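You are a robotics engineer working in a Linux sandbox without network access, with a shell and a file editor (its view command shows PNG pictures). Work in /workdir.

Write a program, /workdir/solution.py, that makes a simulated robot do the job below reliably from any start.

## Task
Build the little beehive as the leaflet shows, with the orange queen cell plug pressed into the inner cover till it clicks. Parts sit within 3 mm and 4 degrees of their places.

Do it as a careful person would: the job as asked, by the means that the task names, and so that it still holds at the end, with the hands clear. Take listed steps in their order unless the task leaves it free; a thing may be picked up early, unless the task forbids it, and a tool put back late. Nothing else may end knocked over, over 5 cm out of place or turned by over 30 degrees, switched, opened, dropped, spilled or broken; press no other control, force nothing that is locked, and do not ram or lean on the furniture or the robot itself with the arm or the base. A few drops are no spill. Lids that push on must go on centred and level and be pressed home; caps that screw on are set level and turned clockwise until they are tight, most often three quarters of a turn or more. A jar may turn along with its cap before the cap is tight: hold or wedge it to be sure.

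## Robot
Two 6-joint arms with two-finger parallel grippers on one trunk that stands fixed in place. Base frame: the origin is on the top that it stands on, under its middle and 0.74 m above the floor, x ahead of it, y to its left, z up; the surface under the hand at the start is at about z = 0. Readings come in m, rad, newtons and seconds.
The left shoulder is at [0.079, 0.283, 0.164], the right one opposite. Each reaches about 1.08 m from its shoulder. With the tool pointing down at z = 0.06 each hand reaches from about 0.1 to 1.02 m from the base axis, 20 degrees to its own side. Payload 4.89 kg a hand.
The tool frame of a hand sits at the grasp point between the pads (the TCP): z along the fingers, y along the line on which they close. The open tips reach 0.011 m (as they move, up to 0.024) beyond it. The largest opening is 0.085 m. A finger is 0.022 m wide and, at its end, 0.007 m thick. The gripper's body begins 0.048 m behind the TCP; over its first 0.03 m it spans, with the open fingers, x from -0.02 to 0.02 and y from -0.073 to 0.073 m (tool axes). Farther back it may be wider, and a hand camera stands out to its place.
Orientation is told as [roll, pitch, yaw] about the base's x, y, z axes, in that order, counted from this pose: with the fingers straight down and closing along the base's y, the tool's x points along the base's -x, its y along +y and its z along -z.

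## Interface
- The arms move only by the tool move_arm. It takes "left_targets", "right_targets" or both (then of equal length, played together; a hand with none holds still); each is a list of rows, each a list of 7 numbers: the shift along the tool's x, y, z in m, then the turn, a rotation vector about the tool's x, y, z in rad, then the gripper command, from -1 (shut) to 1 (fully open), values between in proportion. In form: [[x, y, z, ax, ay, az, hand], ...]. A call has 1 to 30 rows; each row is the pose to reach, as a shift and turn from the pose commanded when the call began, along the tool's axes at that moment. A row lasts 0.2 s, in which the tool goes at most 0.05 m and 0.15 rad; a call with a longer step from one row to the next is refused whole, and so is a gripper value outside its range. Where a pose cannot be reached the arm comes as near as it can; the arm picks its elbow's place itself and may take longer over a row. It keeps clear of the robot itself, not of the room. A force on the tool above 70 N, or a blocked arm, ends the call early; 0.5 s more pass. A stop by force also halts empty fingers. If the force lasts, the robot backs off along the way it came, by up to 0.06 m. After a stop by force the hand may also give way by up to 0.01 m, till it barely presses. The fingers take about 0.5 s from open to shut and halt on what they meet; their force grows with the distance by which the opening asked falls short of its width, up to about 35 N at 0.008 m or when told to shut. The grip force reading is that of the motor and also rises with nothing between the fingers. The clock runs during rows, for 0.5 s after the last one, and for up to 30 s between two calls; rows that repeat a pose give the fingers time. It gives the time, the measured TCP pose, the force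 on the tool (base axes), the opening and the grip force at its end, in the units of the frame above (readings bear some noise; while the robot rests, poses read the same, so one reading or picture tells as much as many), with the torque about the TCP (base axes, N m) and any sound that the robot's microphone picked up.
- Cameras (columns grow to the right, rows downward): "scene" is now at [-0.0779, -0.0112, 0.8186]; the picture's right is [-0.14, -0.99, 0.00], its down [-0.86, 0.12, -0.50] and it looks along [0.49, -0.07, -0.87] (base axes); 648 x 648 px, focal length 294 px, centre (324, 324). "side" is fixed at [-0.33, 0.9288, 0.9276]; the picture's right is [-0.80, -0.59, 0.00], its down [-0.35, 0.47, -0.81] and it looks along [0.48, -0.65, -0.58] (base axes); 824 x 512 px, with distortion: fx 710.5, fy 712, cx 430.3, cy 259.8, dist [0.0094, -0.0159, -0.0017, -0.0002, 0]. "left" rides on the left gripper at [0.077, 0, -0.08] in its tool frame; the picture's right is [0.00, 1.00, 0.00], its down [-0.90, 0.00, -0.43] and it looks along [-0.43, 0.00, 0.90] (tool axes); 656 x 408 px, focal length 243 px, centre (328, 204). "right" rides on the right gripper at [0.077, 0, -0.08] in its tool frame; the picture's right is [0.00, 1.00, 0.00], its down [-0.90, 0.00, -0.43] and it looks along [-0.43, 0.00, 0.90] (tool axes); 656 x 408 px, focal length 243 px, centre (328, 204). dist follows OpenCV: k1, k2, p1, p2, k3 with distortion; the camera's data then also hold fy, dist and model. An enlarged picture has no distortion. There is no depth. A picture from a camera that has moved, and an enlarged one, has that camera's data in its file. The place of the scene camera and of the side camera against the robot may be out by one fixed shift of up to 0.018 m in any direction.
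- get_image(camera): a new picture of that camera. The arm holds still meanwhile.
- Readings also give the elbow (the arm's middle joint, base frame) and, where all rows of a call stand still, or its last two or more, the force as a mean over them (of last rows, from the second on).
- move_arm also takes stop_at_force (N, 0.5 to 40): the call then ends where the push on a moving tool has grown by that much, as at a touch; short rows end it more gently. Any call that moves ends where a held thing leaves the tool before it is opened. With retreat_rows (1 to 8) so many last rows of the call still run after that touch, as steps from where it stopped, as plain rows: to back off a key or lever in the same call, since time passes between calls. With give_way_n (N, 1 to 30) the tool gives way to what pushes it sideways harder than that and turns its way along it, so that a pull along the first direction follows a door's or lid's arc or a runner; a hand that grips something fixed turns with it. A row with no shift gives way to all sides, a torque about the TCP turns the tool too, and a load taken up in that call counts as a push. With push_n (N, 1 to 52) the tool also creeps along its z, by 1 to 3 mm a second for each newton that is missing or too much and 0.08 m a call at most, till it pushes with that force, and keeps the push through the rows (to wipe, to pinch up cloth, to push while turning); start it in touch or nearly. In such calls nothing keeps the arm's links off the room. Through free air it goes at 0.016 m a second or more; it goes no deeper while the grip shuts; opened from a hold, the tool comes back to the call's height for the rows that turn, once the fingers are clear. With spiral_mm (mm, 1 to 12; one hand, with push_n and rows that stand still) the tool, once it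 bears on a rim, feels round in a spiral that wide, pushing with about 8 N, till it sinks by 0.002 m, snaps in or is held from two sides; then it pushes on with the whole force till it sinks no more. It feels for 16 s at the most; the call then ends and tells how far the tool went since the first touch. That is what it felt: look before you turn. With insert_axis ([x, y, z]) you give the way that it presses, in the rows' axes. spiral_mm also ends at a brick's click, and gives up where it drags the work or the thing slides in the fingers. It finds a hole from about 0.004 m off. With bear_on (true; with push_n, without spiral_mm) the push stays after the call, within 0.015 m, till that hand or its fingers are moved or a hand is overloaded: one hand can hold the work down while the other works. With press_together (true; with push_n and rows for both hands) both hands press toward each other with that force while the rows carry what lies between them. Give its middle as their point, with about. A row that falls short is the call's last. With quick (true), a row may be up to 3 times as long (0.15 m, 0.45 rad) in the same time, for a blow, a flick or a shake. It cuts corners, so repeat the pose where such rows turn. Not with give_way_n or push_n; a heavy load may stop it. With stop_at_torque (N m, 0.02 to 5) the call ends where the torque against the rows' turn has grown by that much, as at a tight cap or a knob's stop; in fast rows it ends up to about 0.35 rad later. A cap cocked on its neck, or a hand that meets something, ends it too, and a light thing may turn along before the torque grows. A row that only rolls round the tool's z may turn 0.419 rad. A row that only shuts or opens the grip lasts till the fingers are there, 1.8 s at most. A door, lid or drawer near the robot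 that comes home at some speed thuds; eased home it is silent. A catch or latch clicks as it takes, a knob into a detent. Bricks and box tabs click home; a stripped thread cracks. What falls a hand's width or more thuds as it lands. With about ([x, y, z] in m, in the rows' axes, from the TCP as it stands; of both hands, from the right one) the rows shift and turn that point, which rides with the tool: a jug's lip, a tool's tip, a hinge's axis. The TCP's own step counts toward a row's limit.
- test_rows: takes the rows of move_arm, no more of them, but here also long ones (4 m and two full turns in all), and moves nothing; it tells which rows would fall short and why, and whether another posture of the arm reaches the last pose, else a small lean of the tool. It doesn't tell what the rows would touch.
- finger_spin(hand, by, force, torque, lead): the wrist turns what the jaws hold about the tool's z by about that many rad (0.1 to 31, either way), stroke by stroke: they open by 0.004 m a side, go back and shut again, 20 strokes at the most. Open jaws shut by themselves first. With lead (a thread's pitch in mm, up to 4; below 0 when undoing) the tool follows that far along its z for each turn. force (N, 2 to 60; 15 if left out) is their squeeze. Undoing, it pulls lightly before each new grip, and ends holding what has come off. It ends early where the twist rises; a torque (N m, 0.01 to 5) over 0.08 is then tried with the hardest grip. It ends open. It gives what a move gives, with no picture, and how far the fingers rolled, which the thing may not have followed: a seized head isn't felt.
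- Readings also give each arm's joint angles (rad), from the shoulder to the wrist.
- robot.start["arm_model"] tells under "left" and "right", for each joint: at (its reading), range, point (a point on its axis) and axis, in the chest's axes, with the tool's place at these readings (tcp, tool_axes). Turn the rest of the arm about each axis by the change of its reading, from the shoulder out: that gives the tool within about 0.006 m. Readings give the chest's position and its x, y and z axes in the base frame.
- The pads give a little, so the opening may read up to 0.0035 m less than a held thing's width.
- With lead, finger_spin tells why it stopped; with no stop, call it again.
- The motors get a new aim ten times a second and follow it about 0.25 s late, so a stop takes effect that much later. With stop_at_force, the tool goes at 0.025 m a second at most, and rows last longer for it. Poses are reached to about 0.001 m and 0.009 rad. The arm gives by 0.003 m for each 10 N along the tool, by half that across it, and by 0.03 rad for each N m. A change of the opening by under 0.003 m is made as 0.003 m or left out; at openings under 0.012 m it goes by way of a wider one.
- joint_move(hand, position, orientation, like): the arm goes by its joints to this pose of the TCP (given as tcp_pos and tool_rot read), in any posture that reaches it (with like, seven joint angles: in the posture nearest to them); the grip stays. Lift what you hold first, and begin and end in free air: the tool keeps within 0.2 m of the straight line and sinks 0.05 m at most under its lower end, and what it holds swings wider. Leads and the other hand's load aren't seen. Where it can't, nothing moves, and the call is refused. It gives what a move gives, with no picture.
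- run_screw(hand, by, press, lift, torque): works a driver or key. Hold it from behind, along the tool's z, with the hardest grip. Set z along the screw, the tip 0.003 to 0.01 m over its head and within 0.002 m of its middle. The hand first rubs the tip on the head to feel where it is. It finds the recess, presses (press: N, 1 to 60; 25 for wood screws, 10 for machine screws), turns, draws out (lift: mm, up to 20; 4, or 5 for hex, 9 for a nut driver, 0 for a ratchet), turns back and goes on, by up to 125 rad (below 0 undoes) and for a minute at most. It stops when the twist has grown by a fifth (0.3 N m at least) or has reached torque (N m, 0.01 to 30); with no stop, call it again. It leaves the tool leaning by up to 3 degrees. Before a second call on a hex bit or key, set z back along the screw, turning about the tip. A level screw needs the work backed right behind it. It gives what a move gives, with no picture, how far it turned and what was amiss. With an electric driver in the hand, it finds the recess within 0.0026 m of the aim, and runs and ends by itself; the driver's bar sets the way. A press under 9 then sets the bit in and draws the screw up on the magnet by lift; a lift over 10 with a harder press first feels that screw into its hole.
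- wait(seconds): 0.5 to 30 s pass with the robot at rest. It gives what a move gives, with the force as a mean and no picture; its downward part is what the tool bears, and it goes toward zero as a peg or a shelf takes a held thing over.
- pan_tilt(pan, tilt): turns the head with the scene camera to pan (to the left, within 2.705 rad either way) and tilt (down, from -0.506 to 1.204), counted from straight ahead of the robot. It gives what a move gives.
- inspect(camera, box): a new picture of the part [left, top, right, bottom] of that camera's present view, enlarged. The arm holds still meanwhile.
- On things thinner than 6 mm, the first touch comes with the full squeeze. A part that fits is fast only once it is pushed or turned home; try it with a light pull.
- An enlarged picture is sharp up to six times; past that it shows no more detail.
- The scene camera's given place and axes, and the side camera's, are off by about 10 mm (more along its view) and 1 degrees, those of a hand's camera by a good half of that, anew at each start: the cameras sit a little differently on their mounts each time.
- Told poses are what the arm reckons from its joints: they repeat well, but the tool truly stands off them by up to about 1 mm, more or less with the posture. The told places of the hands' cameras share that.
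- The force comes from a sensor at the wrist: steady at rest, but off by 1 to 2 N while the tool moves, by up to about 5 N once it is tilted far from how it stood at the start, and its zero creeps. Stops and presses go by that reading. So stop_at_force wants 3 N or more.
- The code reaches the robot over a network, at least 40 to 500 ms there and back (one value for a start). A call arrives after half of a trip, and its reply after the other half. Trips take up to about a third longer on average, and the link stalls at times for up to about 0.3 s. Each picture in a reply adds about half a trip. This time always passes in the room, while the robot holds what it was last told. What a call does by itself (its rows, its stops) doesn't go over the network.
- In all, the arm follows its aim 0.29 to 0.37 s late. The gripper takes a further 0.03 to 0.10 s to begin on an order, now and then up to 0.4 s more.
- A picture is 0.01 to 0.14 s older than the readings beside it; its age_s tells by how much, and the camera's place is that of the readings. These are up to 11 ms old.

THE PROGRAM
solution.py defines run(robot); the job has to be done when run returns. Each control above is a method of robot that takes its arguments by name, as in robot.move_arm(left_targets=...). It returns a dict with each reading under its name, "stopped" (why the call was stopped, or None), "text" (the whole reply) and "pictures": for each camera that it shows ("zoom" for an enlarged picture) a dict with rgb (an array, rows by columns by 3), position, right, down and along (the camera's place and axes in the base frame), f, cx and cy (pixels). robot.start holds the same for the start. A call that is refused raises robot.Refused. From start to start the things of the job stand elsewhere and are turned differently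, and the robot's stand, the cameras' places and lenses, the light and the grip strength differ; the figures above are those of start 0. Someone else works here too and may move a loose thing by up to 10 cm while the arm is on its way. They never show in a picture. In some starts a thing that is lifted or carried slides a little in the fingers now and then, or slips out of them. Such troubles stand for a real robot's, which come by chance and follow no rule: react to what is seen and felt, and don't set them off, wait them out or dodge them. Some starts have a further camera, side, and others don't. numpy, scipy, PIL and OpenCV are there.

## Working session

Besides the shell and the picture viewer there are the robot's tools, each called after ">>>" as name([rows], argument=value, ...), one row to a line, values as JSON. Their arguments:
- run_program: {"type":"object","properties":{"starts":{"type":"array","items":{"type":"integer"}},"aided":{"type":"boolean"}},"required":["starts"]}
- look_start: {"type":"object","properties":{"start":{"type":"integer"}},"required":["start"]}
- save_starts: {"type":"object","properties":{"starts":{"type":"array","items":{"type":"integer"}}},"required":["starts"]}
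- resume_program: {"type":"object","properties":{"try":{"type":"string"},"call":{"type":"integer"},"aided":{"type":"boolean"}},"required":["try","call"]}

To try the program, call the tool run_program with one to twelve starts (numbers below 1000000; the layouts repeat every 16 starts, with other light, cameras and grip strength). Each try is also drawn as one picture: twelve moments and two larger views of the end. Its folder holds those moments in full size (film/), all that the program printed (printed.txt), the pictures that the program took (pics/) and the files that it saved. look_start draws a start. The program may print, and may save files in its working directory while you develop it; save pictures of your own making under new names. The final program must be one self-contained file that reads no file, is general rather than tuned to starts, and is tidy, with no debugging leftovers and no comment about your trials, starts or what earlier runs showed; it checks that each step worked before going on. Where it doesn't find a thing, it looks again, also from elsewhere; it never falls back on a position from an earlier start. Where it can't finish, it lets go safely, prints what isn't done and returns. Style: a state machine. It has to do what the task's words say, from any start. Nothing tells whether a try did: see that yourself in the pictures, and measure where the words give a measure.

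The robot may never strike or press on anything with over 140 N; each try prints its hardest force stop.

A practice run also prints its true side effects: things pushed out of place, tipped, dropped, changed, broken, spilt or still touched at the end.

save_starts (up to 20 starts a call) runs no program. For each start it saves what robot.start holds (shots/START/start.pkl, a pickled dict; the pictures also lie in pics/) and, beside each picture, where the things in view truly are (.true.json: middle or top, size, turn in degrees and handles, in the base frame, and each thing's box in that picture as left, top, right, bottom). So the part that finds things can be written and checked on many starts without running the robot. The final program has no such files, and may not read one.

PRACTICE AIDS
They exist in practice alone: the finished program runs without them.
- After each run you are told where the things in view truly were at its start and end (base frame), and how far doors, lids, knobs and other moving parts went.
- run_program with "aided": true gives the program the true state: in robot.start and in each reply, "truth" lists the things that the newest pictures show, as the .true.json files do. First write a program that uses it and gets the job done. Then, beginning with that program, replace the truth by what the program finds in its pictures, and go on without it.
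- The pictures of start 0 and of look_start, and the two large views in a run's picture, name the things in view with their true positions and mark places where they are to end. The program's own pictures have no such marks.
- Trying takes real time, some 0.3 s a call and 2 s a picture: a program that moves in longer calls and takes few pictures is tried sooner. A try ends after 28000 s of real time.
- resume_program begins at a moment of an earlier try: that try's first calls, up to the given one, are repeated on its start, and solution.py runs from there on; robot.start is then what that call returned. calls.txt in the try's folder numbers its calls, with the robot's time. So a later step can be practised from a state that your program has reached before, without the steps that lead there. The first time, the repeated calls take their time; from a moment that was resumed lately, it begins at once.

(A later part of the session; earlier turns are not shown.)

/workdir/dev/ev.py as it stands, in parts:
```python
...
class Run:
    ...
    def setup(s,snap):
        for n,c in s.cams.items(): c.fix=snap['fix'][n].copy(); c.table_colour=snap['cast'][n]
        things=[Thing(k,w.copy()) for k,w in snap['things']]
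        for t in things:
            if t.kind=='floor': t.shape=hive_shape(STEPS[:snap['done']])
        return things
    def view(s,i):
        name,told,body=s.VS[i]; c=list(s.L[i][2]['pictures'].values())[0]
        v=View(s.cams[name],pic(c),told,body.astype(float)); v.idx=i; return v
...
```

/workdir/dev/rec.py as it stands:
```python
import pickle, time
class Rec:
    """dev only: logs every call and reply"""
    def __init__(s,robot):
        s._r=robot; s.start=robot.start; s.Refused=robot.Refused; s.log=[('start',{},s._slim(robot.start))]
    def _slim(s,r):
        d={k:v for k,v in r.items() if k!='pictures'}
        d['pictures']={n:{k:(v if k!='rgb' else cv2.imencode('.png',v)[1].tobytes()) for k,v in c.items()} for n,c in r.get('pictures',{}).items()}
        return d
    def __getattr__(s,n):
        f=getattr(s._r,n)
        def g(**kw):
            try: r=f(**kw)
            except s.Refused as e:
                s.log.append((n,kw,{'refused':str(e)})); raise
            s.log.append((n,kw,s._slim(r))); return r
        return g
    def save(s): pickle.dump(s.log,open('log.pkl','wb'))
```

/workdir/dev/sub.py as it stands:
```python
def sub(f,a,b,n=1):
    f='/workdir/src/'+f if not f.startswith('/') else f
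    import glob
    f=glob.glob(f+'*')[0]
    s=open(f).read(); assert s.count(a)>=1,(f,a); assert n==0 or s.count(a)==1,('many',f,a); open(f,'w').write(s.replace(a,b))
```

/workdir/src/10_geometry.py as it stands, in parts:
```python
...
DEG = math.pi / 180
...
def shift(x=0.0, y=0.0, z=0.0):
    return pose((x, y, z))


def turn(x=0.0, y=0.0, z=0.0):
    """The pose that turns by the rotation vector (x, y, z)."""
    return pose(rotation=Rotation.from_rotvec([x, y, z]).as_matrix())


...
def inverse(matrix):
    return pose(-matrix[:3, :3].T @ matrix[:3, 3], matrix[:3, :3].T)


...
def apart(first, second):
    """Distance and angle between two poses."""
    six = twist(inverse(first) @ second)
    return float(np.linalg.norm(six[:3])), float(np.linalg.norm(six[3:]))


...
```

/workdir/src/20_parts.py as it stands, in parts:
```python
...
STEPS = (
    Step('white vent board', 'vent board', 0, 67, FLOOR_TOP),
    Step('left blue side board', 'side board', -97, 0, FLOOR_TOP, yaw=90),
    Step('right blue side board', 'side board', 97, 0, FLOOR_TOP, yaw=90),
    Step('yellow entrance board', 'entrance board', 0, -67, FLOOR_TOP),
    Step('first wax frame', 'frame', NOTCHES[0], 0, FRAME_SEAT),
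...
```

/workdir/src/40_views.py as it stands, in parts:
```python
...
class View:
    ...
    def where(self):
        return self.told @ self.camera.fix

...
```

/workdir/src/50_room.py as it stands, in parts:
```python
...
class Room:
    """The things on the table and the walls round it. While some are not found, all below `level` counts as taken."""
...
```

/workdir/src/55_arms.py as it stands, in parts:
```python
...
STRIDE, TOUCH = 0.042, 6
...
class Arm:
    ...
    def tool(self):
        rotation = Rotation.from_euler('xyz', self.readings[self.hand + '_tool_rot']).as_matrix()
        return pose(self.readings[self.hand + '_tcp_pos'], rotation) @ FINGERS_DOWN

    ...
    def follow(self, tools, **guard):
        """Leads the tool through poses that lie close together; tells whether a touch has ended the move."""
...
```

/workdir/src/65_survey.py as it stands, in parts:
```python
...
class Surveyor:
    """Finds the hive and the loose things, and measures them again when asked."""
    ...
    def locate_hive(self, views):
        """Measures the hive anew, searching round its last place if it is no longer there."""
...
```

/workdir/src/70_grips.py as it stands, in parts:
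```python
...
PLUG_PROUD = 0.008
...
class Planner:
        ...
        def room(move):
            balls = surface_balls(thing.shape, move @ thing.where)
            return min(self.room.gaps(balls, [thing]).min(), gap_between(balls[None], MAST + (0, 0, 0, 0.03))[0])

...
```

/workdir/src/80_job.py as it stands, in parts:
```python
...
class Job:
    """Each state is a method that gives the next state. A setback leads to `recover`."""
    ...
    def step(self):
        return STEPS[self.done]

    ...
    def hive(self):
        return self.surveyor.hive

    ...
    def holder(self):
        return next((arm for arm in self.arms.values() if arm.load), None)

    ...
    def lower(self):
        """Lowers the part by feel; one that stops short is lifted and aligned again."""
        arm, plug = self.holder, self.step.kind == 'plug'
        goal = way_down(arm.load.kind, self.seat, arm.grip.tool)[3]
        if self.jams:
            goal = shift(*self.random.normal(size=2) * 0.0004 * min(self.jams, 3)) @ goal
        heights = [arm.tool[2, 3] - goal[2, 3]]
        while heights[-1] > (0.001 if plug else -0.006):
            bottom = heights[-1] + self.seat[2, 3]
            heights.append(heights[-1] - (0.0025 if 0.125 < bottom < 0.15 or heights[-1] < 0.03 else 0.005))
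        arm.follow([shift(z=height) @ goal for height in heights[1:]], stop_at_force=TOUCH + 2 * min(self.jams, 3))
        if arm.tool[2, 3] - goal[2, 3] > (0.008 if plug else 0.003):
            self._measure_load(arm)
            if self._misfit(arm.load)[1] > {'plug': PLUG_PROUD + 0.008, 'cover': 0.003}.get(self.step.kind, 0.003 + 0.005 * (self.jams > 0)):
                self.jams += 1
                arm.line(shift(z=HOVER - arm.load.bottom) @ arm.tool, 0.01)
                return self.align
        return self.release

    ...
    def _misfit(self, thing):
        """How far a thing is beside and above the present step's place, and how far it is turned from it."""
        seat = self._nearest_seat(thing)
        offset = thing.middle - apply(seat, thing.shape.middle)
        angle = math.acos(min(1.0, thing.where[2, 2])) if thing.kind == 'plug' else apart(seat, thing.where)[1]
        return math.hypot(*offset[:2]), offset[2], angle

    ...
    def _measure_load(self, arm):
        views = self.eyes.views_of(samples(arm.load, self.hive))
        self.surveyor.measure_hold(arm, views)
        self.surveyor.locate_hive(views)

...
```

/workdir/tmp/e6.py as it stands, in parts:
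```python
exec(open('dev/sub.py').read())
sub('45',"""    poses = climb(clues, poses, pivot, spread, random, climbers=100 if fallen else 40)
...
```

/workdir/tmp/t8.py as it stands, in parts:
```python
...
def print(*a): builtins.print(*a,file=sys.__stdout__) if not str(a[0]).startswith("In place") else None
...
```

```bash
cd /workdir && cat dev/lib.py | head -60; cat build.sh; ls runs | grep -E '^03[78]' | tr '\n' ' '; cat > tmp/hs1.py <<'EOF'
# offline: hive believed 3-10 cm off
exec(open('/workdir/dev/ev.py').read().split("if __name__")[0])
rng=np.random.default_rng(int(sys.argv[1])); res=collections.Counter()
for p in sys.argv[3:]:
    r=Run('runs/'+p)
    E=[e for e in r.EV if e['name']=='locate_hive' and not e.get('failed') and e['before']['done'] in eval(sys.argv[2])]
    for e in E:
        V=[r.view(i) for i in e['views']]
        good=[t for t in r.setup(e['after']) if t.kind=='floor'][0].where
        line=f"{p} done {e['before']['done']} views {len(V)}:"
        for k in range(3):
            A=r.setup(e['before']); room=Room(); room.things=A
            S=Surveyor(None,{},room,rng); S.hive=[t for t in A if t.kind=='floor'][0]
            d=rng.uniform(0.04,0.1); a=rng.uniform(0,6.28)
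            S.hive.where=shift(d*math.cos(a),d*math.sin(a))@good@turn(z=rng.normal()*0.1)
            t0=time.process_time()
            try:
                S.locate_hive(V); dd,aa=apart(S.hive.where,good); o='ok' if dd<0.0015 and aa<0.02 else 'WRONG(%.0f,%.0f)'%(dd*1000,aa/DEG)
            except Setback: o='lost'
            res[(len(V)>4,o[:5])]+=1; line+=f' {d*1000:.0f}:{o}({time.process_time()-t0:.0f}s)'
        print(line,flush=True)
print(res)
EOF
```

```text
# dev: load final modules + helpers to read logs
import pickle,glob,sys,time,os
_upto=globals().get('UPTO','99')
for _f in sorted(glob.glob('/workdir/src/*.py')):
    if os.path.basename(_f)[:2]<=_upto: exec(compile(open(_f).read(),_f,'exec'))
np.set_printoptions(precision=2,suppress=True,linewidth=200)
if 'Thing' not in globals():
    class Thing:
        def __init__(s,kind,where): s.kind=kind; s.shape=SHAPES.get(kind); s.where=where
def pic(c):
    c=dict(c); c['rgb']=cv2.imdecode(np.frombuffer(c['rgb'],np.uint8),1); return c
def tool_of(r,h): return pose(r[h+'_tcp_pos'],Rotation.from_euler('xyz',r[h+'_tool_rot']).as_matrix())@FINGERS_DOWN
def body_of(r): return np.vstack([b[0] for h in SIDES for b in body_balls(h,np.delete(r[h+'_joint angles'],2),r[h+'_width'])]+[MAST])
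def log_views(path,cams):
    L=pickle.load(open(path+'/log.pkl','rb')); last={}; out={}
    for i,(n,kw,r) in enumerate(L):
        if 'left_tcp_pos' in r: last=r
        if n in('get_image','inspect') and 'pictures' in r:
            out[i]=(lambda c=list(r['pictures'].values())[0],cam=kw['camera'],last=last: View(cams[cam],pic(c),body_of(last)),kw['camera'],last,r)
    return L,out
def draw(v,things,sc=1,col=(0,255,0)):
    im=cv2.resize(v.rgb,None,fx=sc,fy=sc,interpolation=cv2.INTER_CUBIC).copy()
    for t in things:
        e=Edges(v,t.shape,t.where,[o for o in things if o is not t],0.002,2000)
        for u in (e.pixels+0.5)*sc-0.5: cv2.circle(im,(int(round(u[0]*16)),int(round(u[1]*16))),8,col,-1,cv2.LINE_AA,4)
    return im[:,:,::-1]
def mosaic(ims,n,path='/workdir/tmp/a.png',sc=1):
    H=max(i.shape[0] for i in ims);W=max(i.shape[1] for i in ims); m=np.zeros((H*((len(ims)+n-1)//n),W*n,3),np.uint8)
    for k,i in enumerate(ims): m[k//n*H:k//n*H+i.shape[0],k%n*W:k%n*W+i.shape[1]]=i
    cv2.imwrite(path,cv2.resize(m,None,fx=sc,fy=sc,interpolation=cv2.INTER_AREA))
def six(T): return twist(T)*[1e3,1e3,1e3,1/DEG,1/DEG,1/DEG]
def shot_truth(s):
    import json
    T={}
    for f in glob.glob(f'/workdir/shots/{s}/pics/*.true.json'):
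        j=json.load(open(f))
        for t in (j['things'] if isinstance(j,dict) else j): T[(t['name'],tuple(t['centre']))]=t
    return list(T.values())
KINDS={'hive floor':'floor','blue side board':'side board','yellow entrance board':'entrance board','white vent board':'vent board','wax frame':'frame','fondant feeder':'feeder','inner cover':'cover','hive roof':'roof','queen cell plug':'plug','beehive leaflet':'leaflet'}
def true_things(T,maxtilt=2):
    out=[]
    for t in T:
        k=KINDS.get(t['name'])
        if k is None: continue
        if k=='plug': continue
        if t['tilt']>maxtilt: continue
        m=SHAPES[k].middle*[0,1,1] if k!='leaflet' else np.array([0,0,.1325])
        out.append(Thing(k,shift(*t['centre'])@turn(z=t['yaw']*DEG)@shift(*-m)))
    return out
def against_truth(t,T):
    """errors (mm of middle, deg of yaw or tilt) against the nearest true thing of that kind"""
    C=[x for x in T if KINDS.get(x['name'])==t.kind]
    if not C: return None
    m=t.middle if t.kind!='leaflet' else apply(t.where,[0,0,.1325])
    if t.kind=='plug': m=apply(t.where,[0,0,.021])
    x=min(C,key=lambda x:np.linalg.norm(np.array(x['centre'])-m)); e=(m-x['centre'])/MM
    tilt=math.acos(np.clip(t.where[2,2],-1,1))/DEG; per=360 if t.kind in('floor','cover') else 90 if t.kind=='cell block' else 180
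    dy=(yaw_of(t.where)/DEG-x['yaw']+per/2)%per-per/2 if x['tilt']<20 else 0
    return np.r_[e,dy,tilt-x['tilt']]
#!/bin/bash
# build.sh [dev [hook.py]] : joins src/* into solution.py
cd /workdir
if [ "$1" = dev ]; then cat src/*.py dev/rec.py $2 dev/trace.py | sed "s/^        print(f'In place.*/        pass/" > solution.py; else cat src/*.py > solution.py; fi
python -m py_compile solution.py && wc -l solution.py
037_start176 037_start177 037_start178 037_start179 037_start180 037_start181 037_start182 037_start183 037_start184 037_start185 037_start186 037_start187 038_start188 038_start189 038_start190 038_start191 038_start192 038_start193 038_start194 038_start195 038_start196 038_start197 038_start198 038_start199 
```

```bash
cd /workdir && export OMP_NUM_THREADS=1; (timeout 500 python tmp/hs1.py 1 "(0,1)" 037_start176 037_start177 037_start178 037_start179 037_start180 037_start181 > tmp/o1.txt 2>&1 &  timeout 500 python tmp/hs1.py 2 "(0,4,8,10)" 038_start188 038_start189 038_start190 038_start191 > tmp/o2.txt 2>&1; wait); cat tmp/o1.txt tmp/o2.txt
```

```text
037_start176 done 0 views 14: 71:ok(4s) 96:ok(5s) 86:ok(5s)
037_start176 done 0 views 3: 46:ok(1s) 83:ok(1s) 89:ok(1s)
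037_start176 done 0 views 3: 53:ok(1s) 68:ok(1s) 70:ok(1s)
037_start176 done 1 views 3: 97:ok(1s) 88:ok(2s) 78:ok(1s)
037_start176 done 1 views 3: 42:ok(1s) 91:ok(1s) 94:ok(1s)
037_start177 done 0 views 14: 93:ok(5s) 98:ok(4s) 51:ok(3s)
037_start177 done 0 views 3: 71:ok(1s) 95:ok(1s) 40:ok(0s)
037_start177 done 0 views 3: 99:ok(1s) 74:ok(1s) 50:ok(0s)
037_start177 done 1 views 3: 87:ok(1s) 52:ok(1s) 70:ok(1s)
037_start177 done 1 views 3: 67:ok(1s) 84:ok(1s) 76:ok(1s)
037_start178 done 0 views 14: 78:ok(5s) 59:ok(2s) 41:ok(2s)
037_start178 done 0 views 4: 42:ok(1s) 75:ok(1s) 63:ok(1s)
037_start178 done 0 views 3: 44:ok(1s) 78:ok(1s) 43:ok(1s)
037_start178 done 0 views 3: 92:ok(1s) 68:ok(1s) 49:ok(1s)
037_start178 done 1 views 3: 89:ok(1s) 94:ok(1s) 82:ok(1s)
037_start178 done 1 views 3: 97:ok(2s) 74:ok(1s) 95:ok(1s)
037_start178 done 1 views 3: 62:ok(1s) 91:ok(1s) 64:ok(1s)
037_start179 done 0 views 14: 50:ok(3s) 63:ok(3s) 55:ok(2s)
037_start179 done 0 views 3: 77:ok(1s) 80:ok(1s) 99:ok(1s)
037_start179 done 0 views 3: 60:ok(1s) 98:ok(1s) 98:ok(1s)
037_start179 done 1 views 3: 85:ok(2s) 60:ok(1s) 58:ok(1s)
037_start179 done 1 views 3: 84:ok(2s) 68:ok(1s) 75:ok(1s)
037_start180 done 0 views 14: 70:ok(6s) 52:ok(3s) 87:ok(6s)
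037_start180 done 0 views 3: 71:ok(1s) 48:ok(1s) 55:ok(1s)
037_start180 done 0 views 3: 98:ok(2s) 49:ok(1s) 57:ok(1s)
037_start180 done 1 views 3: 65:ok(1s) 87:ok(2s) 69:ok(1s)
037_start180 done 1 views 3: 44:ok(1s) 64:ok(2s) 98:ok(2s)
037_start181 done 0 views 14: 44:ok(4s) 45:ok(3s) 46:ok(3s)
037_start181 done 0 views 3: 89:ok(2s) 61:ok(0s) 63:ok(1s)
037_start181 done 0 views 3: 42:ok(1s) 59:ok(1s) 54:ok(0s)
037_start181 done 1 views 3: 92:ok(1s) 54:ok(1s) 73:ok(1s)
037_start181 done 1 views 3: 83:ok(2s) 96:ok(1s) 47:ok(1s)
Counter({(False, 'ok'): 78, (True, 'ok'): 18})
038_start188 done 0 views 14: 56:ok(3s) 53:ok(2s) 81:ok(5s)
038_start188 done 0 views 4: 97:ok(2s) 74:ok(1s) 81:ok(2s)
038_start188 done 0 views 3: 98:ok(2s) 62:ok(1s) 90:ok(1s)
038_start188 done 0 views 3: 42:ok(1s) 48:ok(1s) 48:ok(1s)
038_start188 done 0 views 3: 43:ok(1s) 74:ok(1s) 93:ok(1s)
038_start188 done 4 views 3: 70:ok(1s) 86:ok(1s) 49:ok(1s)
038_start188 done 4 views 3: 58:ok(1s) 88:ok(1s) 93:ok(1s)
038_start188 done 4 views 3: 84:ok(2s) 40:ok(1s) 71:ok(1s)
038_start188 done 4 views 3: 67:ok(1s) 95:ok(1s) 56:ok(1s)
038_start188 done 4 views 3: 86:ok(1s) 77:ok(1s) 100:ok(1s)
038_start188 done 8 views 3: 100:ok(2s) 47:ok(1s) 70:ok(2s)
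038_start188 done 8 views 3: 45:ok(1s) 97:ok(1s) 79:ok(1s)
038_start188 done 10 views 3: 75:ok(2s) 43:ok(1s) 62:ok(1s)
038_start188 done 10 views 3: 76:ok(2s) 78:ok(1s) 55:ok(2s)
038_start189 done 0 views 14: 54:ok(4s) 67:ok(3s) 97:ok(5s)
038_start189 done 0 views 3: 75:ok(1s) 70:ok(1s) 60:ok(1s)
038_start189 done 0 views 3: 46:ok(1s) 89:ok(1s) 97:ok(1s)
038_start189 done 0 views 3: 71:ok(1s) 97:ok(1s) 56:ok(1s)
038_start189 done 0 views 3: 56:ok(1s) 76:ok(2s) 88:ok(1s)
038_start189 done 0 views 3: 51:ok(1s) 88:ok(2s) 83:ok(1s)
038_start189 done 4 views 3: 86:ok(2s) 80:ok(2s) 75:ok(2s)
038_start189 done 4 views 3: 97:ok(1s) 77:ok(1s) 52:ok(1s)
038_start189 done 4 views 3: 68:ok(1s) 68:ok(1s) 68:ok(1s)
038_start189 done 4 views 3: 88:ok(2s) 78:ok(1s) 62:ok(1s)
038_start189 done 4 views 3: 72:ok(1s) 46:ok(1s) 81:ok(1s)
038_start189 done 8 views 3: 68:ok(1s) 46:ok(1s) 97:ok(1s)
038_start189 done 8 views 3: 86:ok(2s) 49:ok(1s) 60:ok(1s)
038_start189 done 10 views 3: 61:ok(2s) 86:ok(1s) 67:ok(1s)
038_start189 done 10 views 3: 66:WRONG(2,1)(1s) 87:ok(2s) 78:WRONG(4,2)(1s)
038_start190 done 0 views 14: 60:ok(3s) 83:ok(4s) 84:ok(4s)
038_start190 done 0 views 4: 84:ok(2s) 49:ok(1s) 88:ok(2s)
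038_start190 done 0 views 3: 60:ok(2s) 81:ok(1s) 81:ok(1s)
038_start190 done 0 views 3: 50:ok(1s) 55:ok(1s) 57:ok(1s)
038_start190 done 0 views 3: 43:ok(1s) 83:ok(1s) 80:ok(1s)
038_start190 done 4 views 3: 53:ok(1s) 59:ok(1s) 74:ok(1s)
038_start190 done 4 views 3: 86:ok(1s) 60:ok(1s) 43:ok(1s)
038_start190 done 8 views 4: 54:ok(1s) 91:ok(2s) 55:ok(1s)
038_start190 done 8 views 3: 71:ok(2s) 95:ok(1s) 97:ok(1s)
038_start190 done 8 views 3: 64:ok(1s) 79:ok(1s) 63:ok(1s)
038_start190 done 10 views 3: 49:ok(2s) 67:ok(1s) 100:ok(2s)
038_start190 done 10 views 3: 72:ok(2s) 90:ok(2s) 91:ok(2s)
038_start191 done 0 views 14: 90:ok(6s) 99:ok(5s) 62:ok(3s)
038_start191 done 0 views 3: 62:ok(1s) 88:ok(1s) 91:ok(1s)
038_start191 done 0 views 3: 89:ok(2s) 97:ok(1s) 45:ok(1s)
038_start191 done 4 views 3: 74:ok(1s) 70:ok(2s) 47:ok(1s)
038_start191 done 4 views 3: 53:ok(1s) 88:ok(2s) 63:ok(1s)
038_start191 done 8 views 3: 67:ok(2s) 92:ok(2s) 48:ok(1s)
038_start191 done 8 views 3: 83:ok(2s) 80:ok(2s) 98:ok(2s)
038_start191 done 8 views 3: 55:ok(1s) 66:ok(1s) 62:ok(1s)
038_start191 done 8 views 3: 93:ok(2s) 45:ok(1s) 58:ok(1s)
038_start191 done 8 views 3: 66:ok(2s) 68:ok(1s) 64:ok(1s)
038_start191 done 10 views 4: 46:ok(1s) 49:ok(1s) 76:ok(1s)
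038_start191 done 10 views 3: 76:ok(2s) 94:ok(2s) 47:ok(1s)
038_start191 done 10 views 3: 56:ok(1s) 89:ok(2s) 56:ok(1s)
038_start191 done 10 views 3: 83:ok(2s) 71:ok(1s) 67:ok(2s)
038_start191 done 10 views 3: 42:ok(1s) 77:ok(2s) 65:ok(2s)
038_start191 done 10 views 3: 61:ok(2s) 48:ok(1s) 55:ok(1s)
Counter({(False, 'ok'): 157, (True, 'ok'): 12, (False, 'WRONG'): 2})
```

```bash
cd /workdir && cat src/55* && cat > tmp/nt.py <<'EOF'
exec(open('/workdir/dev/ev.py').read().split("if __name__")[0])
C=collections.Counter()
for p in sorted(glob.glob('runs/03[78]_*')):
    r=Run(p)
    for k,(n,d,a,b,cpu,x) in enumerate(r.TR):
        if n=='lower':
            calls=[(kw,res) for nm,kw,res in r.L[a:b+1] if nm=='move_arm' and kw.get('stop_at_force')]
            st=[str(res.get('stopped'))[:25] for kw,res in calls]
            touched=any(s!='None' for s in st)
            C[(STEPS[d].kind,touched)]+=1
            if not touched and d!=9: print(p,d,a,b,st,r.TR[k+1][0],r.TR[k+2][0],r.TR[k+2][5])
print(sorted(C.items()))
EOF
OMP_NUM_THREADS=1 timeout 500 python tmp/nt.py
```

```text
# ---------------------------------------------------------------- moving an arm

STRIDE, TOUCH = 0.042, 6
REST = np.array([0.1, -0.4, 1.6, 1.2, math.pi / 2, 0])
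SPARE_POSTURES = np.array([(pan, lift, elbow, lift + elbow - pitch, math.pi / 2, 0) for pan in (0.1, 0.5, -0.4, -0.9, -1.4)
                           for lift, elbow, pitch in ((-0.4, 1.6, 0), (-0.45, 1.3, -0.9))])


class Setback(Exception):
    """A step has not gone as planned."""


class Arm:
    """An arm with its camera. `load` is the thing in its fingers and `hold` that thing's pose in the tool's frame."""

    def __init__(self, robot, hand, readings, room, random):
        self.robot, self.hand, self.readings, self.room, self.random = robot, hand, readings, room, random
        self.camera = Camera(hand, robot.start['pictures'][hand])
        self.opening = WIDEST
        self.other = self.load = self.hold = self.grip = None

    @property
    def tool(self):
        rotation = Rotation.from_euler('xyz', self.readings[self.hand + '_tool_rot']).as_matrix()
        return pose(self.readings[self.hand + '_tcp_pos'], rotation) @ FINGERS_DOWN

    @property
    def joints(self):
        return np.delete(self.readings[self.hand + '_joint angles'], 2)

    @property
    def width(self):
        return float(np.clip(self.readings[self.hand + '_width'], 0, WIDEST))

    @property
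    def burden(self):
        return -self.readings[self.hand + '_contact_force'][2]

    @property
    def balls(self):
        return whole_arm(self.hand, self.joints, self.width)

    @property
    def heard_click(self):
        return any(word in (self.readings.get('heard') or '') for word in ('snap', 'click'))

    @property
    def load_balls(self):
        return surface_balls(self.load.shape, self.hold) if self.load else None

    def take_readings(self, reply):
        """Notes a reply, and where the things in both hands now are."""
        self.readings.update({'heard': None, **reply})
        for arm in (self, self.other):
            if arm.load and arm.width < min(0.002, arm.grip.width / 3):
                lost, arm.load = arm.load, None
                if arm.other.load is not lost:
                    self.room.things.remove(lost)
                raise Setback(f'the {lost.kind} has slipped out of the {arm.hand} hand')
            if arm.load:
                arm.load.where = arm.tool @ arm.hold

    def settle(self):
        self.take_readings(self.robot.wait(seconds=0.5))

    def _send(self, rows, **guard):
        rows = [[*map(float, row), self.opening / (WIDEST / 2) - 1] for row in rows]
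        reply = self.robot.move_arm(**{self.hand + '_targets': rows}, **guard)
        self.take_readings(reply)
        if reply['stopped'] and 'as much as was asked' not in reply['stopped']:
            self.settle()
            raise Setback(reply['stopped'])
        return bool(reply['stopped'])

    def follow(self, tools, **guard):
        """Leads the tool through poses that lie close together; tells whether a touch has ended the move."""
        tools = list(tools)
        while tools:
            tools[:1] = between(self.tool, tools[0], STRIDE)
            back = inverse(self.tool)
            rows = [twist(back @ tool) for tool in tools[:30]]
            rows = list(itertools.takewhile(lambda row: np.linalg.norm(row[3:]) < 1.5, rows))
            if self._send(rows, **guard):
                return True
            distance, angle = apart(self.tool, tools[len(rows) - 1])
            if distance > 0.02 or angle > 0.08:
                raise Setback(f'the {self.hand} hand did not get where it was sent')
            del tools[:len(rows)]
        return False

    def line(self, goal, stride=STRIDE, **guard):
        return self.follow(between(self.tool, goal, stride), **guard)

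    def set_opening(self, opening):
        self.opening = opening
        self._send(np.zeros((2, 6)))

    def travel(self, goal, opening=None):
        """Goes to a joint vector by a free route, slowly where the hand has little room; tells whether there is one."""
        opening = self.opening if opening is None else opening
        width = self.width if self.load else opening
        for margin in (0.03 if self.load else 0.02, 0.01):
            route = self.room.route(self.hand, self.joints, goal, width, margin, self.random, self.load_balls, [self.load], self.other.balls)
            if route is not None:
                break
        else:
            return False
        tools = []
        for start, end in itertools.pairwise([self.joints, *route]):
            way = np.linspace(start, end, 41)
            steps = np.array([apart(*pair) for pair in itertools.pairwise(links(self.hand, way)[-1])]) / (STRIDE, 0.13)
            room = self.room.slack(self.hand, way[1:], width, self.load_balls, [self.load])[:, 2]
            rows = np.r_[0, np.cumsum(steps.max(axis=1) * np.interp(room, (0.005, 0.02), (4, 1)))]
            shares = np.interp(np.linspace(0, rows[-1], math.ceil(rows[-1]) + 1)[1:], rows, np.linspace(0, 1, 41))
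            tools += list(links(self.hand, start + np.r_[shares, 1][:, None] * (end - start))[-1])
        self.opening = opening
        self.follow(tools)
        return True

    def rest(self):
        """Folds the arm up, out of the scene camera's way."""
        return any(self.travel(REST + (pan, 0, 0, 0, 0, 0), None if self.load else WIDEST) for pan in (0, 0.15, 0.3))

    def refuges(self, balls):
        """The spare postures that keep this arm clear of some balls."""
        postures = np.concatenate(solid_balls(self.hand, SPARE_POSTURES, WIDEST), axis=1)
        postures = SPARE_POSTURES[gap_between(postures, balls) > 0.026]
        return (joints for joints in postures if (self.room.slack(self.hand, joints, WIDEST)[0, :3] > (0, 0.015, 0.035)).all())

    def make_way(self, goal):
        """Goes to the refuge that lies farthest from the other arm's straight way to a joint vector."""
        way = [whole_arm(self.other.hand, joints, WIDEST) for joints in np.linspace(self.other.joints, goal, 6)]
        refuges = sorted(self.refuges(way[-1]), key=lambda joints: -sum(
            gap_between(whole_arm(self.hand, joints, WIDEST)[None], balls, 0.15)[0] for balls in way))
        return any(self.travel(joints, WIDEST) for joints in refuges[:2])


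def rest_both(arms):
    """Folds both arms up; one that is hemmed in by the other waits for it."""
    waiting = [arm for arm in arms.values() if not arm.rest()]
    return all([arm.rest() for arm in waiting])


def cheapest(options, surcharge, patience=40):
    """Of (cost, ...) tuples, the one that is cheapest with its surcharge, which is only worked out where it may matter."""
    best, misses = (math.inf,), 0
    for cost, *rest in sorted(options, key=lambda option: option[0]):
        if cost >= best[0] or misses > patience * max(1, best[0] - cost):
            break
        cost += surcharge(*rest)
        best, misses = ((cost, *rest), 0) if cost < best[0] else (best, misses + 1)
    return best if len(best) > 1 else None
[(('cover', True), 27), (('entrance board', True), 22), (('feeder', True), 26), (('frame', True), 76), (('plug', False), 22), (('roof', True), 24), (('side board', True), 52), (('vent board', True), 26)]
```

```bash
cd /workdir && python - <<'EOF'
exec(open('dev/sub.py').read())
sub('80', '''        """Lowers the part by feel; one that stops short is lifted and aligned again."""''',
 '''        """Lowers the part by feel; one that stops short or misses the hive is lifted and aligned again."""''')
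sub('80', '''        arm.follow([shift(z=height) @ goal for height in heights[1:]], stop_at_force=TOUCH + 2 * min(self.jams, 3))
        if arm.tool[2, 3] - goal[2, 3] > (0.008 if plug else 0.003):
            self._measure_load(arm)
            if self._misfit(arm.load)[1] > {'plug': PLUG_PROUD + 0.008, 'cover': 0.003}.get(self.step.kind, 0.003 + 0.005 * (self.jams > 0)):
''', '''        touched = arm.follow([shift(z=height) @ goal for height in heights[1:]], stop_at_force=TOUCH + 2 * min(self.jams, 3))
        if not (touched or plug) or arm.tool[2, 3] - goal[2, 3] > (0.008 if plug else 0.003):
            self._measure_load(arm)
            aside, above, _ = self._misfit(arm.load)
            allowed = {'plug': PLUG_PROUD + 0.008, 'cover': 0.003}.get(self.step.kind, 0.003 + 0.005 * (self.jams > 0))
            if aside > 0.012 or above > allowed:
''')
EOF
cat tmp/hook_drop.py; cat dev/trace.py; cat dev/rec.py
cat > tmp/hook_miss.py <<'EOF'

# dev hook: at the first lowering the program believes the hive 7 cm farther back than it is
_lower=Job.lower
def lower(self):
    if not getattr(self,'_missed',False):
        self._missed=True
        move=self.hive.where@shift(y=0.07)@inverse(self.hive.where)
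        self.hive.where=move@self.hive.where; self.seat=move@self.seat
        self.holder.line(move@self.holder.tool,0.02); print('HOOK moved belief')
    return _lower(self)
Job.lower=lower
EOF
./build.sh dev tmp/hook_miss.py
```

```text
def dev_hook(job):
    """dev only: lets some parts fall on purpose, to practise picking them up again"""
    rng=np.random.default_rng(int(abs(job.robot.start['left_tcp_pos'][0]*1e4)+abs(job.robot.start['right_tcp_pos'][1]*1e7)))
    todo={int(k):(('lift',int(rng.integers(6,11))) if rng.random()<0.25 else ('carry',int(rng.integers(2,10)))) for k in rng.choice(DROPS,COUNT,replace=False)}
    phase=[None]
    for n in('lift','carry','align','offer','recover'):
        def g(s,f=getattr(Job,n),n=n):
            phase[0]=n
            try: return f(s)
            finally: phase[0]=None
        setattr(Job,n,g)
    send=Arm._send
    def send2(s,rows,**guard):
        if s.load and job.done in todo and (todo[job.done][0]==phase[0] or phase[0]=='carry') and len(rows)>2:
            k=min(todo.pop(job.done)[1],len(rows)); rows=[[*map(float,r),-1] for r in rows[:k]]
            wide=min(1,(s.grip.width+0.004)/(WIDEST/2)-1)
            rows+=[rows[-1][:6]+[wide]]*4
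            s.robot.move_arm(**{s.hand+'_targets':rows})
            rows=np.zeros((2,6))
        return send(s,rows,**guard)
    Arm._send=send2
DROPS,COUNT=[0,3,4,5,6,7,8,9,10],3


# ---- dev only: record everything
import pickle, time, traceback
def run(robot):
    R=Rec(robot); EV=[]; VS={}; TR=[]; job=None
    def now(): return len(R.log)-1
    def snap(): return dict(things=[(t.kind,t.where.copy()) for t in job.room.things],done=job.done,fix={c.name:c.fix.copy() for c in job.eyes.cameras},cast={c.name:c.table_colour for c in job.eyes.cameras})
    take=Eyes.take
    def take2(s,*a,**k):
        v=take(s,*a,**k); v.idx=now(); VS[v.idx]=(v.camera.name,v.told,v.body.astype(np.float32)); return v
    Eyes.take=take2
    def event(name,describe):
        f=getattr(Surveyor,name)
        def g(s,*a):
            e=dict(name=name,at=now(),before=snap(),**describe(s,*a)); EV.append(e); t0=time.process_time()
            try: return f(s,*a)
            except Setback: e['failed']=True; raise
            finally: e['after']=snap(); e['cpu']=time.process_time()-t0
        setattr(Surveyor,name,g)
    event('measure',lambda s,t,v,p,sp,seat=None:dict(k=s.room.things.index(t),views=[x.idx for x in v],pivot=p,spread=sp,seat=seat))
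    event('locate_hive',lambda s,v:dict(views=[x.idx for x in v]))
    event('_take_stock',lambda s,w,v:dict(views=[x.idx for x in v],wanted=w))
    def state(name):
        f=getattr(Job,name)
        def g(s):
            t0=time.process_time(); i=now(); x=''
            try: return f(s)
            except Exception as e: x='!! '+str(e)[:150]; raise
            finally:
                p=s.plan
                if name in('choose','take_over') and p and p.grip and p.cost: x+=f' {p.thing.kind} {p.arm.hand} cost {p.cost:.1f} flaw {p.grip.flaw:.1f} w {p.grip.width*1e3:.0f}'
                TR.append((name,s.done,i+1,now(),round(time.process_time()-t0,1),x))
        setattr(Job,name,g)
    for n in 'get_bearings choose examine drag draw_out reach grasp lift carry offer take_over align lower release press check recover finish give_up'.split():
        if hasattr(Job,n): state(n)
    try:
        if 'dev_pre' in globals(): dev_pre(R)
        job=Job(R)
        if 'dev_hook' in globals(): dev_hook(job)
        job.run()
    except Exception: print(traceback.format_exc()[-900:])
    finally:
        R.save(); pickle.dump(dict(EV=EV,VS=VS,TR=TR),open('events.pkl','wb'))
        print('calls',now(),'cpu %.0f'%time.process_time())
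import pickle, time
class Rec:
    """dev only: logs every call and reply"""
    def __init__(s,robot):
        s._r=robot; s.start=robot.start; s.Refused=robot.Refused; s.log=[('start',{},s._slim(robot.start))]
    def _slim(s,r):
        d={k:v for k,v in r.items() if k!='pictures'}
        d['pictures']={n:{k:(v if k!='rgb' else cv2.imencode('.png',v)[1].tobytes()) for k,v in c.items()} for n,c in r.get('pictures',{}).items()}
        return d
    def __getattr__(s,n):
        f=getattr(s._r,n)
        def g(**kw):
            try: r=f(**kw)
            except s.Refused as e:
                s.log.append((n,kw,{'refused':str(e)})); raise
            s.log.append((n,kw,s._slim(r))); return r
        return g
    def save(s): pickle.dump(s.log,open('log.pkl','wb'))
2382 solution.py
```

>>> run_program(starts=[248,249], aided=false)

```text
start 248: the program ran to its end; ended at 603 s after 356 calls; force stops 0; side effects: none; picture: runs/043_start248/film.png
truly, at the start (base frame, m): hive floor middle [0.421, -0.133, 0.068], turned -91.0 degrees; blue side board middle [0.136, 0.041, 0.069], turned -78.0 degrees; blue side board middle [0.179, 0.05, 0.069], turned -78.0 degrees; yellow entrance board middle [0.222, 0.059, 0.069], turned -78.0 degrees; white vent board middle [0.265, 0.068, 0.069], turned -78.0 degrees; wax frame middle [0.293, -0.389, 0.058], turned -111.0 degrees; wax frame middle [0.276, -0.431, 0.058], turned -111.0 degrees; wax frame middle [0.259, -0.474, 0.058], turned -111.0 degrees; fondant feeder middle [0.128, -0.563, 0.05], turned -106.0 degrees; inner cover middle [0.436, 0.158, 0.014], turned -93.0 degrees; hive roof middle [0.522, -0.401, 0.034], turned 8.0 degrees; queen cell plug middle [0.288, -0.294, 0.008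], turned 103.0 degrees; beehive leaflet middle [0.713, 0.114, 0.133], turned -89.0 degrees; hand brush middle [0.74, -0.57, 0.039], turned -82.0 degrees; frame rack middle [0.276, -0.431, 0.011], turned -111.0 degrees; board rack middle [0.201, 0.055, 0.013], turned -78.0 degrees
truly, at the end (base frame, m): hive floor middle [0.422, -0.133, 0.068], turned -91.0 degrees; blue side board middle [0.435, -0.23, 0.075], turned -1.0 degrees; blue side board middle [0.439, -0.037, 0.075], turned -1.0 degrees; yellow entrance board middle [0.37, -0.132, 0.075], turned -91.0 degrees; white vent board middle [0.504, -0.134, 0.075], turned -91.0 degrees; wax frame middle [0.437, -0.073, 0.076], turned -90.0 degrees; wax frame middle [0.437, -0.113, 0.076], turned -91.0 degrees; wax frame middle [0.436, -0.153, 0.076], turned -91.0 degrees; fondant feeder middle [0.435, -0.192, 0.076], turned -91.0 degrees; inner cover middle [0.437, -0.134, 0.144], turned -91.0 degrees; hive roof middle [0.437, -0.134, 0.154], turned 89.0 degrees; queen cell plug middle [0.438, -0.094, 0.133], turned 17.0 degrees
HOOK moved belief
The hive is built.
calls 356 cpu 73

start 249: the program ran to its end; ended at 936 s after 487 calls; force stops 0; side effects: none; picture: runs/043_start249/film.png
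truly, at the start (base frame, m): hive floor middle [0.414, -0.035, 0.068], turned -178.0 degrees; blue side board middle [0.178, 0.187, 0.069], turned -58.0 degrees; blue side board middle [0.216, 0.21, 0.069], turned -58.0 degrees; yellow entrance board middle [0.253, 0.233, 0.069], turned -58.0 degrees; white vent board middle [0.29, 0.256, 0.069], turned -58.0 degrees; wax frame middle [0.208, -0.145, 0.019], turned 87.0 degrees; wax frame middle [0.205, -0.17, 0.04], turned 87.0 degrees; wax frame middle [0.256, -0.245, 0.041], turned -81.0 degrees; fondant feeder middle [0.253, -0.416, 0.05], turned 106.0 degrees; inner cover middle [0.475, 0.313, 0.014], turned -98.0 degrees; hive roof middle [0.548, -0.346, 0.034], turned -64.0 degrees; queen cell plug middle [0.136, 0.018, 0.008], turned -174.0 degrees; hand brush middle [0.74, -0.42, 0.039], turned -82.0 degrees; board rack middle [0.234, 0.221, 0.013], turned -58.0 degrees; beehive leaflet middle [0.687, 0.3, 0.133], turned -90.0 degrees
truly, at the end (base frame, m): hive floor middle [0.414, -0.035, 0.068], turned -178.0 degrees; blue side board middle [0.317, -0.053, 0.075], turned -89.0 degrees; blue side board middle [0.512, -0.048, 0.075], turned -89.0 degrees; yellow entrance board middle [0.412, 0.017, 0.075], turned 2.0 degrees; white vent board middle [0.415, -0.118, 0.075], turned -178.0 degrees; wax frame middle [0.395, -0.051, 0.076], turned -179.0 degrees; wax frame middle [0.434, -0.05, 0.076], turned -179.0 degrees; wax frame middle [0.474, -0.049, 0.076], turned -179.0 degrees; fondant feeder middle [0.353, -0.052, 0.076], turned -178.0 degrees; inner cover middle [0.414, -0.05, 0.144], turned -178.0 degrees; hive roof middle [0.414, -0.051, 0.154], turned 2.0 degrees; queen cell plug middle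 [0.454, -0.049, 0.133], turned 42.0 degrees
Setback: the vent board has slipped out of the left hand
Setback: the vent board has slipped out of the left hand
HOOK moved belief
The hive is built.
calls 487 cpu 114
```

```bash
cd /workdir && export OMP_NUM_THREADS=1; for s in 248 249; do python dev/ev.py runs/043_start$s tr 0 1; done
```

```text
[0] get_bearings:1(27.4s) choose:60<vent board left cost 0.3 flaw 0.0 w 8> reach:60 grasp:65 lift:69 carry:70 align:71 lower:76(1.6s) align:84 align:89 lower:94 release:96 check:98
[1] choose:102 choose:102<side board left cost 0.3 flaw 0.0 w 8> reach:102 grasp:109 lift:113 carry:114 align:115 lower:120 release:122 check:124

[0] get_bearings:1(28.9s) choose:57<vent board left cost 0.2 flaw 0.0 w 8> reach:57 grasp:63 lift:67<!! the vent board has slipped out of the left hand> recover:68(3.4s) choose:79<vent board left cost 1.9 flaw 1.5 w 8> reach:79 grasp:86 lift:90<!! the vent board has slipped out of the left hand> recover:91(5.4s) choose:102(3.0s)<vent board left cost 6.9 flaw 2.9 w 16> reach:102 grasp:108 lift:112 carry:113 offer:113 take_over:120<vent board right cost 0.6 flaw 0.4 w 8> reach:120 grasp:125 carry:131 align:133 lower:138(1.9s) align:146 align:151 lower:156 release:158 check:160
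[1] choose:164 choose:164<side board left cost 0.2 flaw 0.0 w 8> reach:164 grasp:170 lift:174 carry:175 align:176 lower:181 release:183 check:185
```

View /workdir/runs/043_start249/film.png

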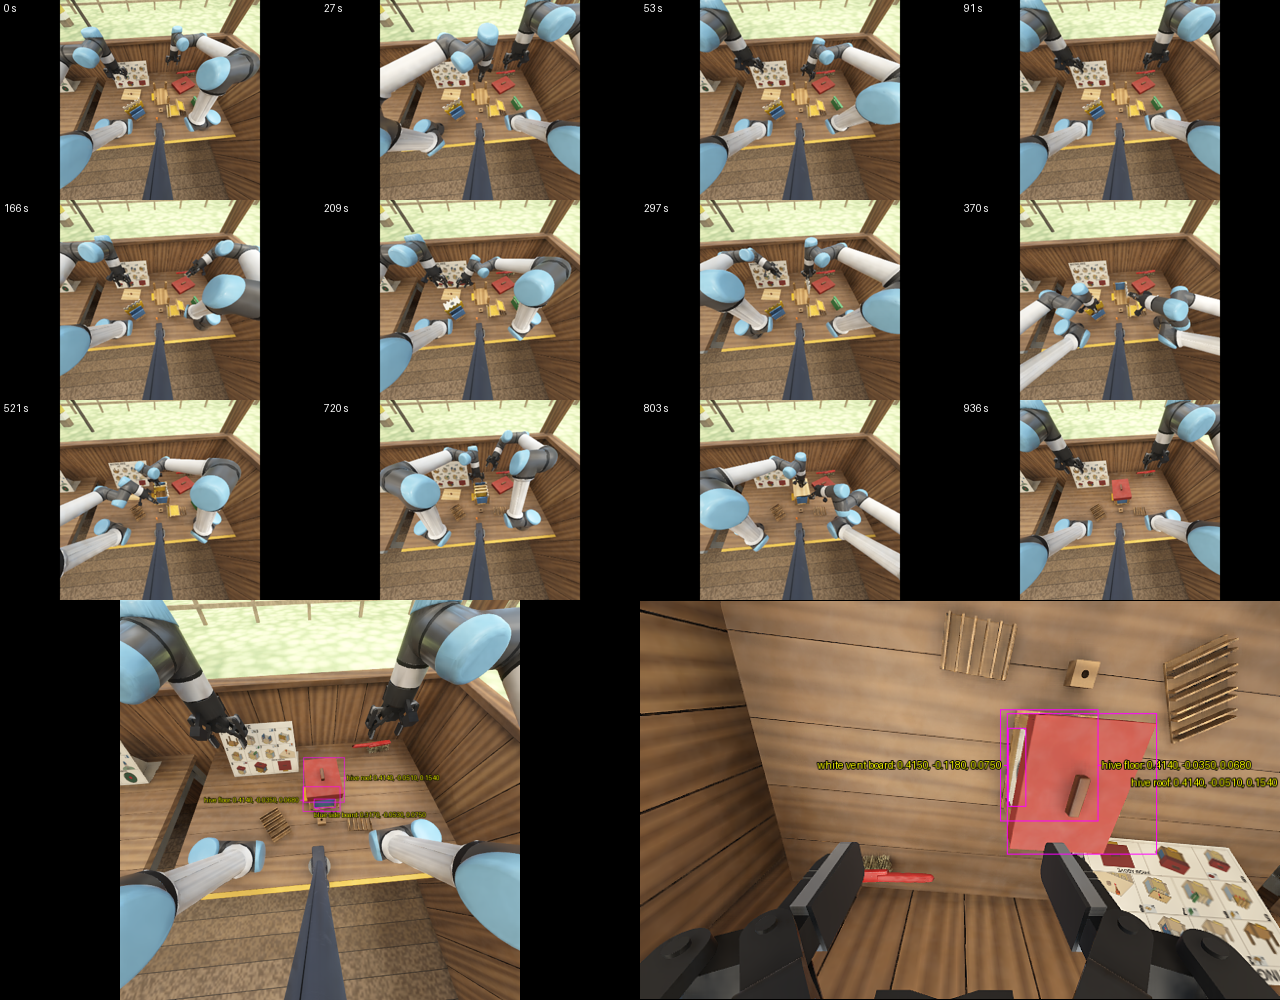

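```bash
cd /workdir && ./build.sh && diff solution.py backup/solution_042.py; cp solution.py backup/solution_044.py; cp -r src backup/src_044; grep -n -i -E "open\(|pickle|truth|dev only|HOOK|start [0-9]" solution.py; head -30 solution.py
```

```text
2308 solution.py
2131c2131
<         """Lowers the part by feel; one that stops short or misses the hive is lifted and aligned again."""
---
>         """Lowers the part by feel; one that stops short is lifted and aligned again."""
2140,2141c2140,2141
<         touched = arm.follow([shift(z=height) @ goal for height in heights[1:]], stop_at_force=TOUCH + 2 * min(self.jams, 3))
<         if not (touched or plug) or arm.tool[2, 3] - goal[2, 3] > (0.008 if plug else 0.003):
---
>         arm.follow([shift(z=height) @ goal for height in heights[1:]], stop_at_force=TOUCH + 2 * min(self.jams, 3))
>         if arm.tool[2, 3] - goal[2, 3] > (0.008 if plug else 0.003):
2143,2145c2143
<             aside, above, _ = self._misfit(arm.load)
<             allowed = {'plug': PLUG_PROUD + 0.008, 'cover': 0.003}.get(self.step.kind, 0.003 + 0.005 * (self.jams > 0))
<             if aside > 0.012 or above > allowed:
---
>             if self._misfit(arm.load)[1] > {'plug': PLUG_PROUD + 0.008, 'cover': 0.003}.get(self.step.kind, 0.003 + 0.005 * (self.jams > 0)):
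"""Builds the little beehive as its leaflet shows.

The parts are found by fitting their shapes to the pictures of the head and hand cameras. One after
another they are taken, measured against the hive while they hover over it, lowered by feel and
measured again. `Job`, at the end of the file, is the state machine that leads through these steps.
"""
import collections
import functools
import itertools
import math

import cv2
import numpy as np
from scipy.optimize import least_squares
from scipy.sparse.csgraph import dijkstra
from scipy.spatial import ConvexHull
from scipy.spatial.transform import Rotation

MM = 0.001
DEG = math.pi / 180
UP = np.array([0.0, 0.0, 1.0])


# ---------------------------------------------------------------- rigid poses (4 x 4 matrices)

def pose(position=(0, 0, 0), rotation=None):
    matrix = np.eye(4)
    matrix[:3, 3] = position
    if rotation is not None:
        matrix[:3, :3] = rotation
```

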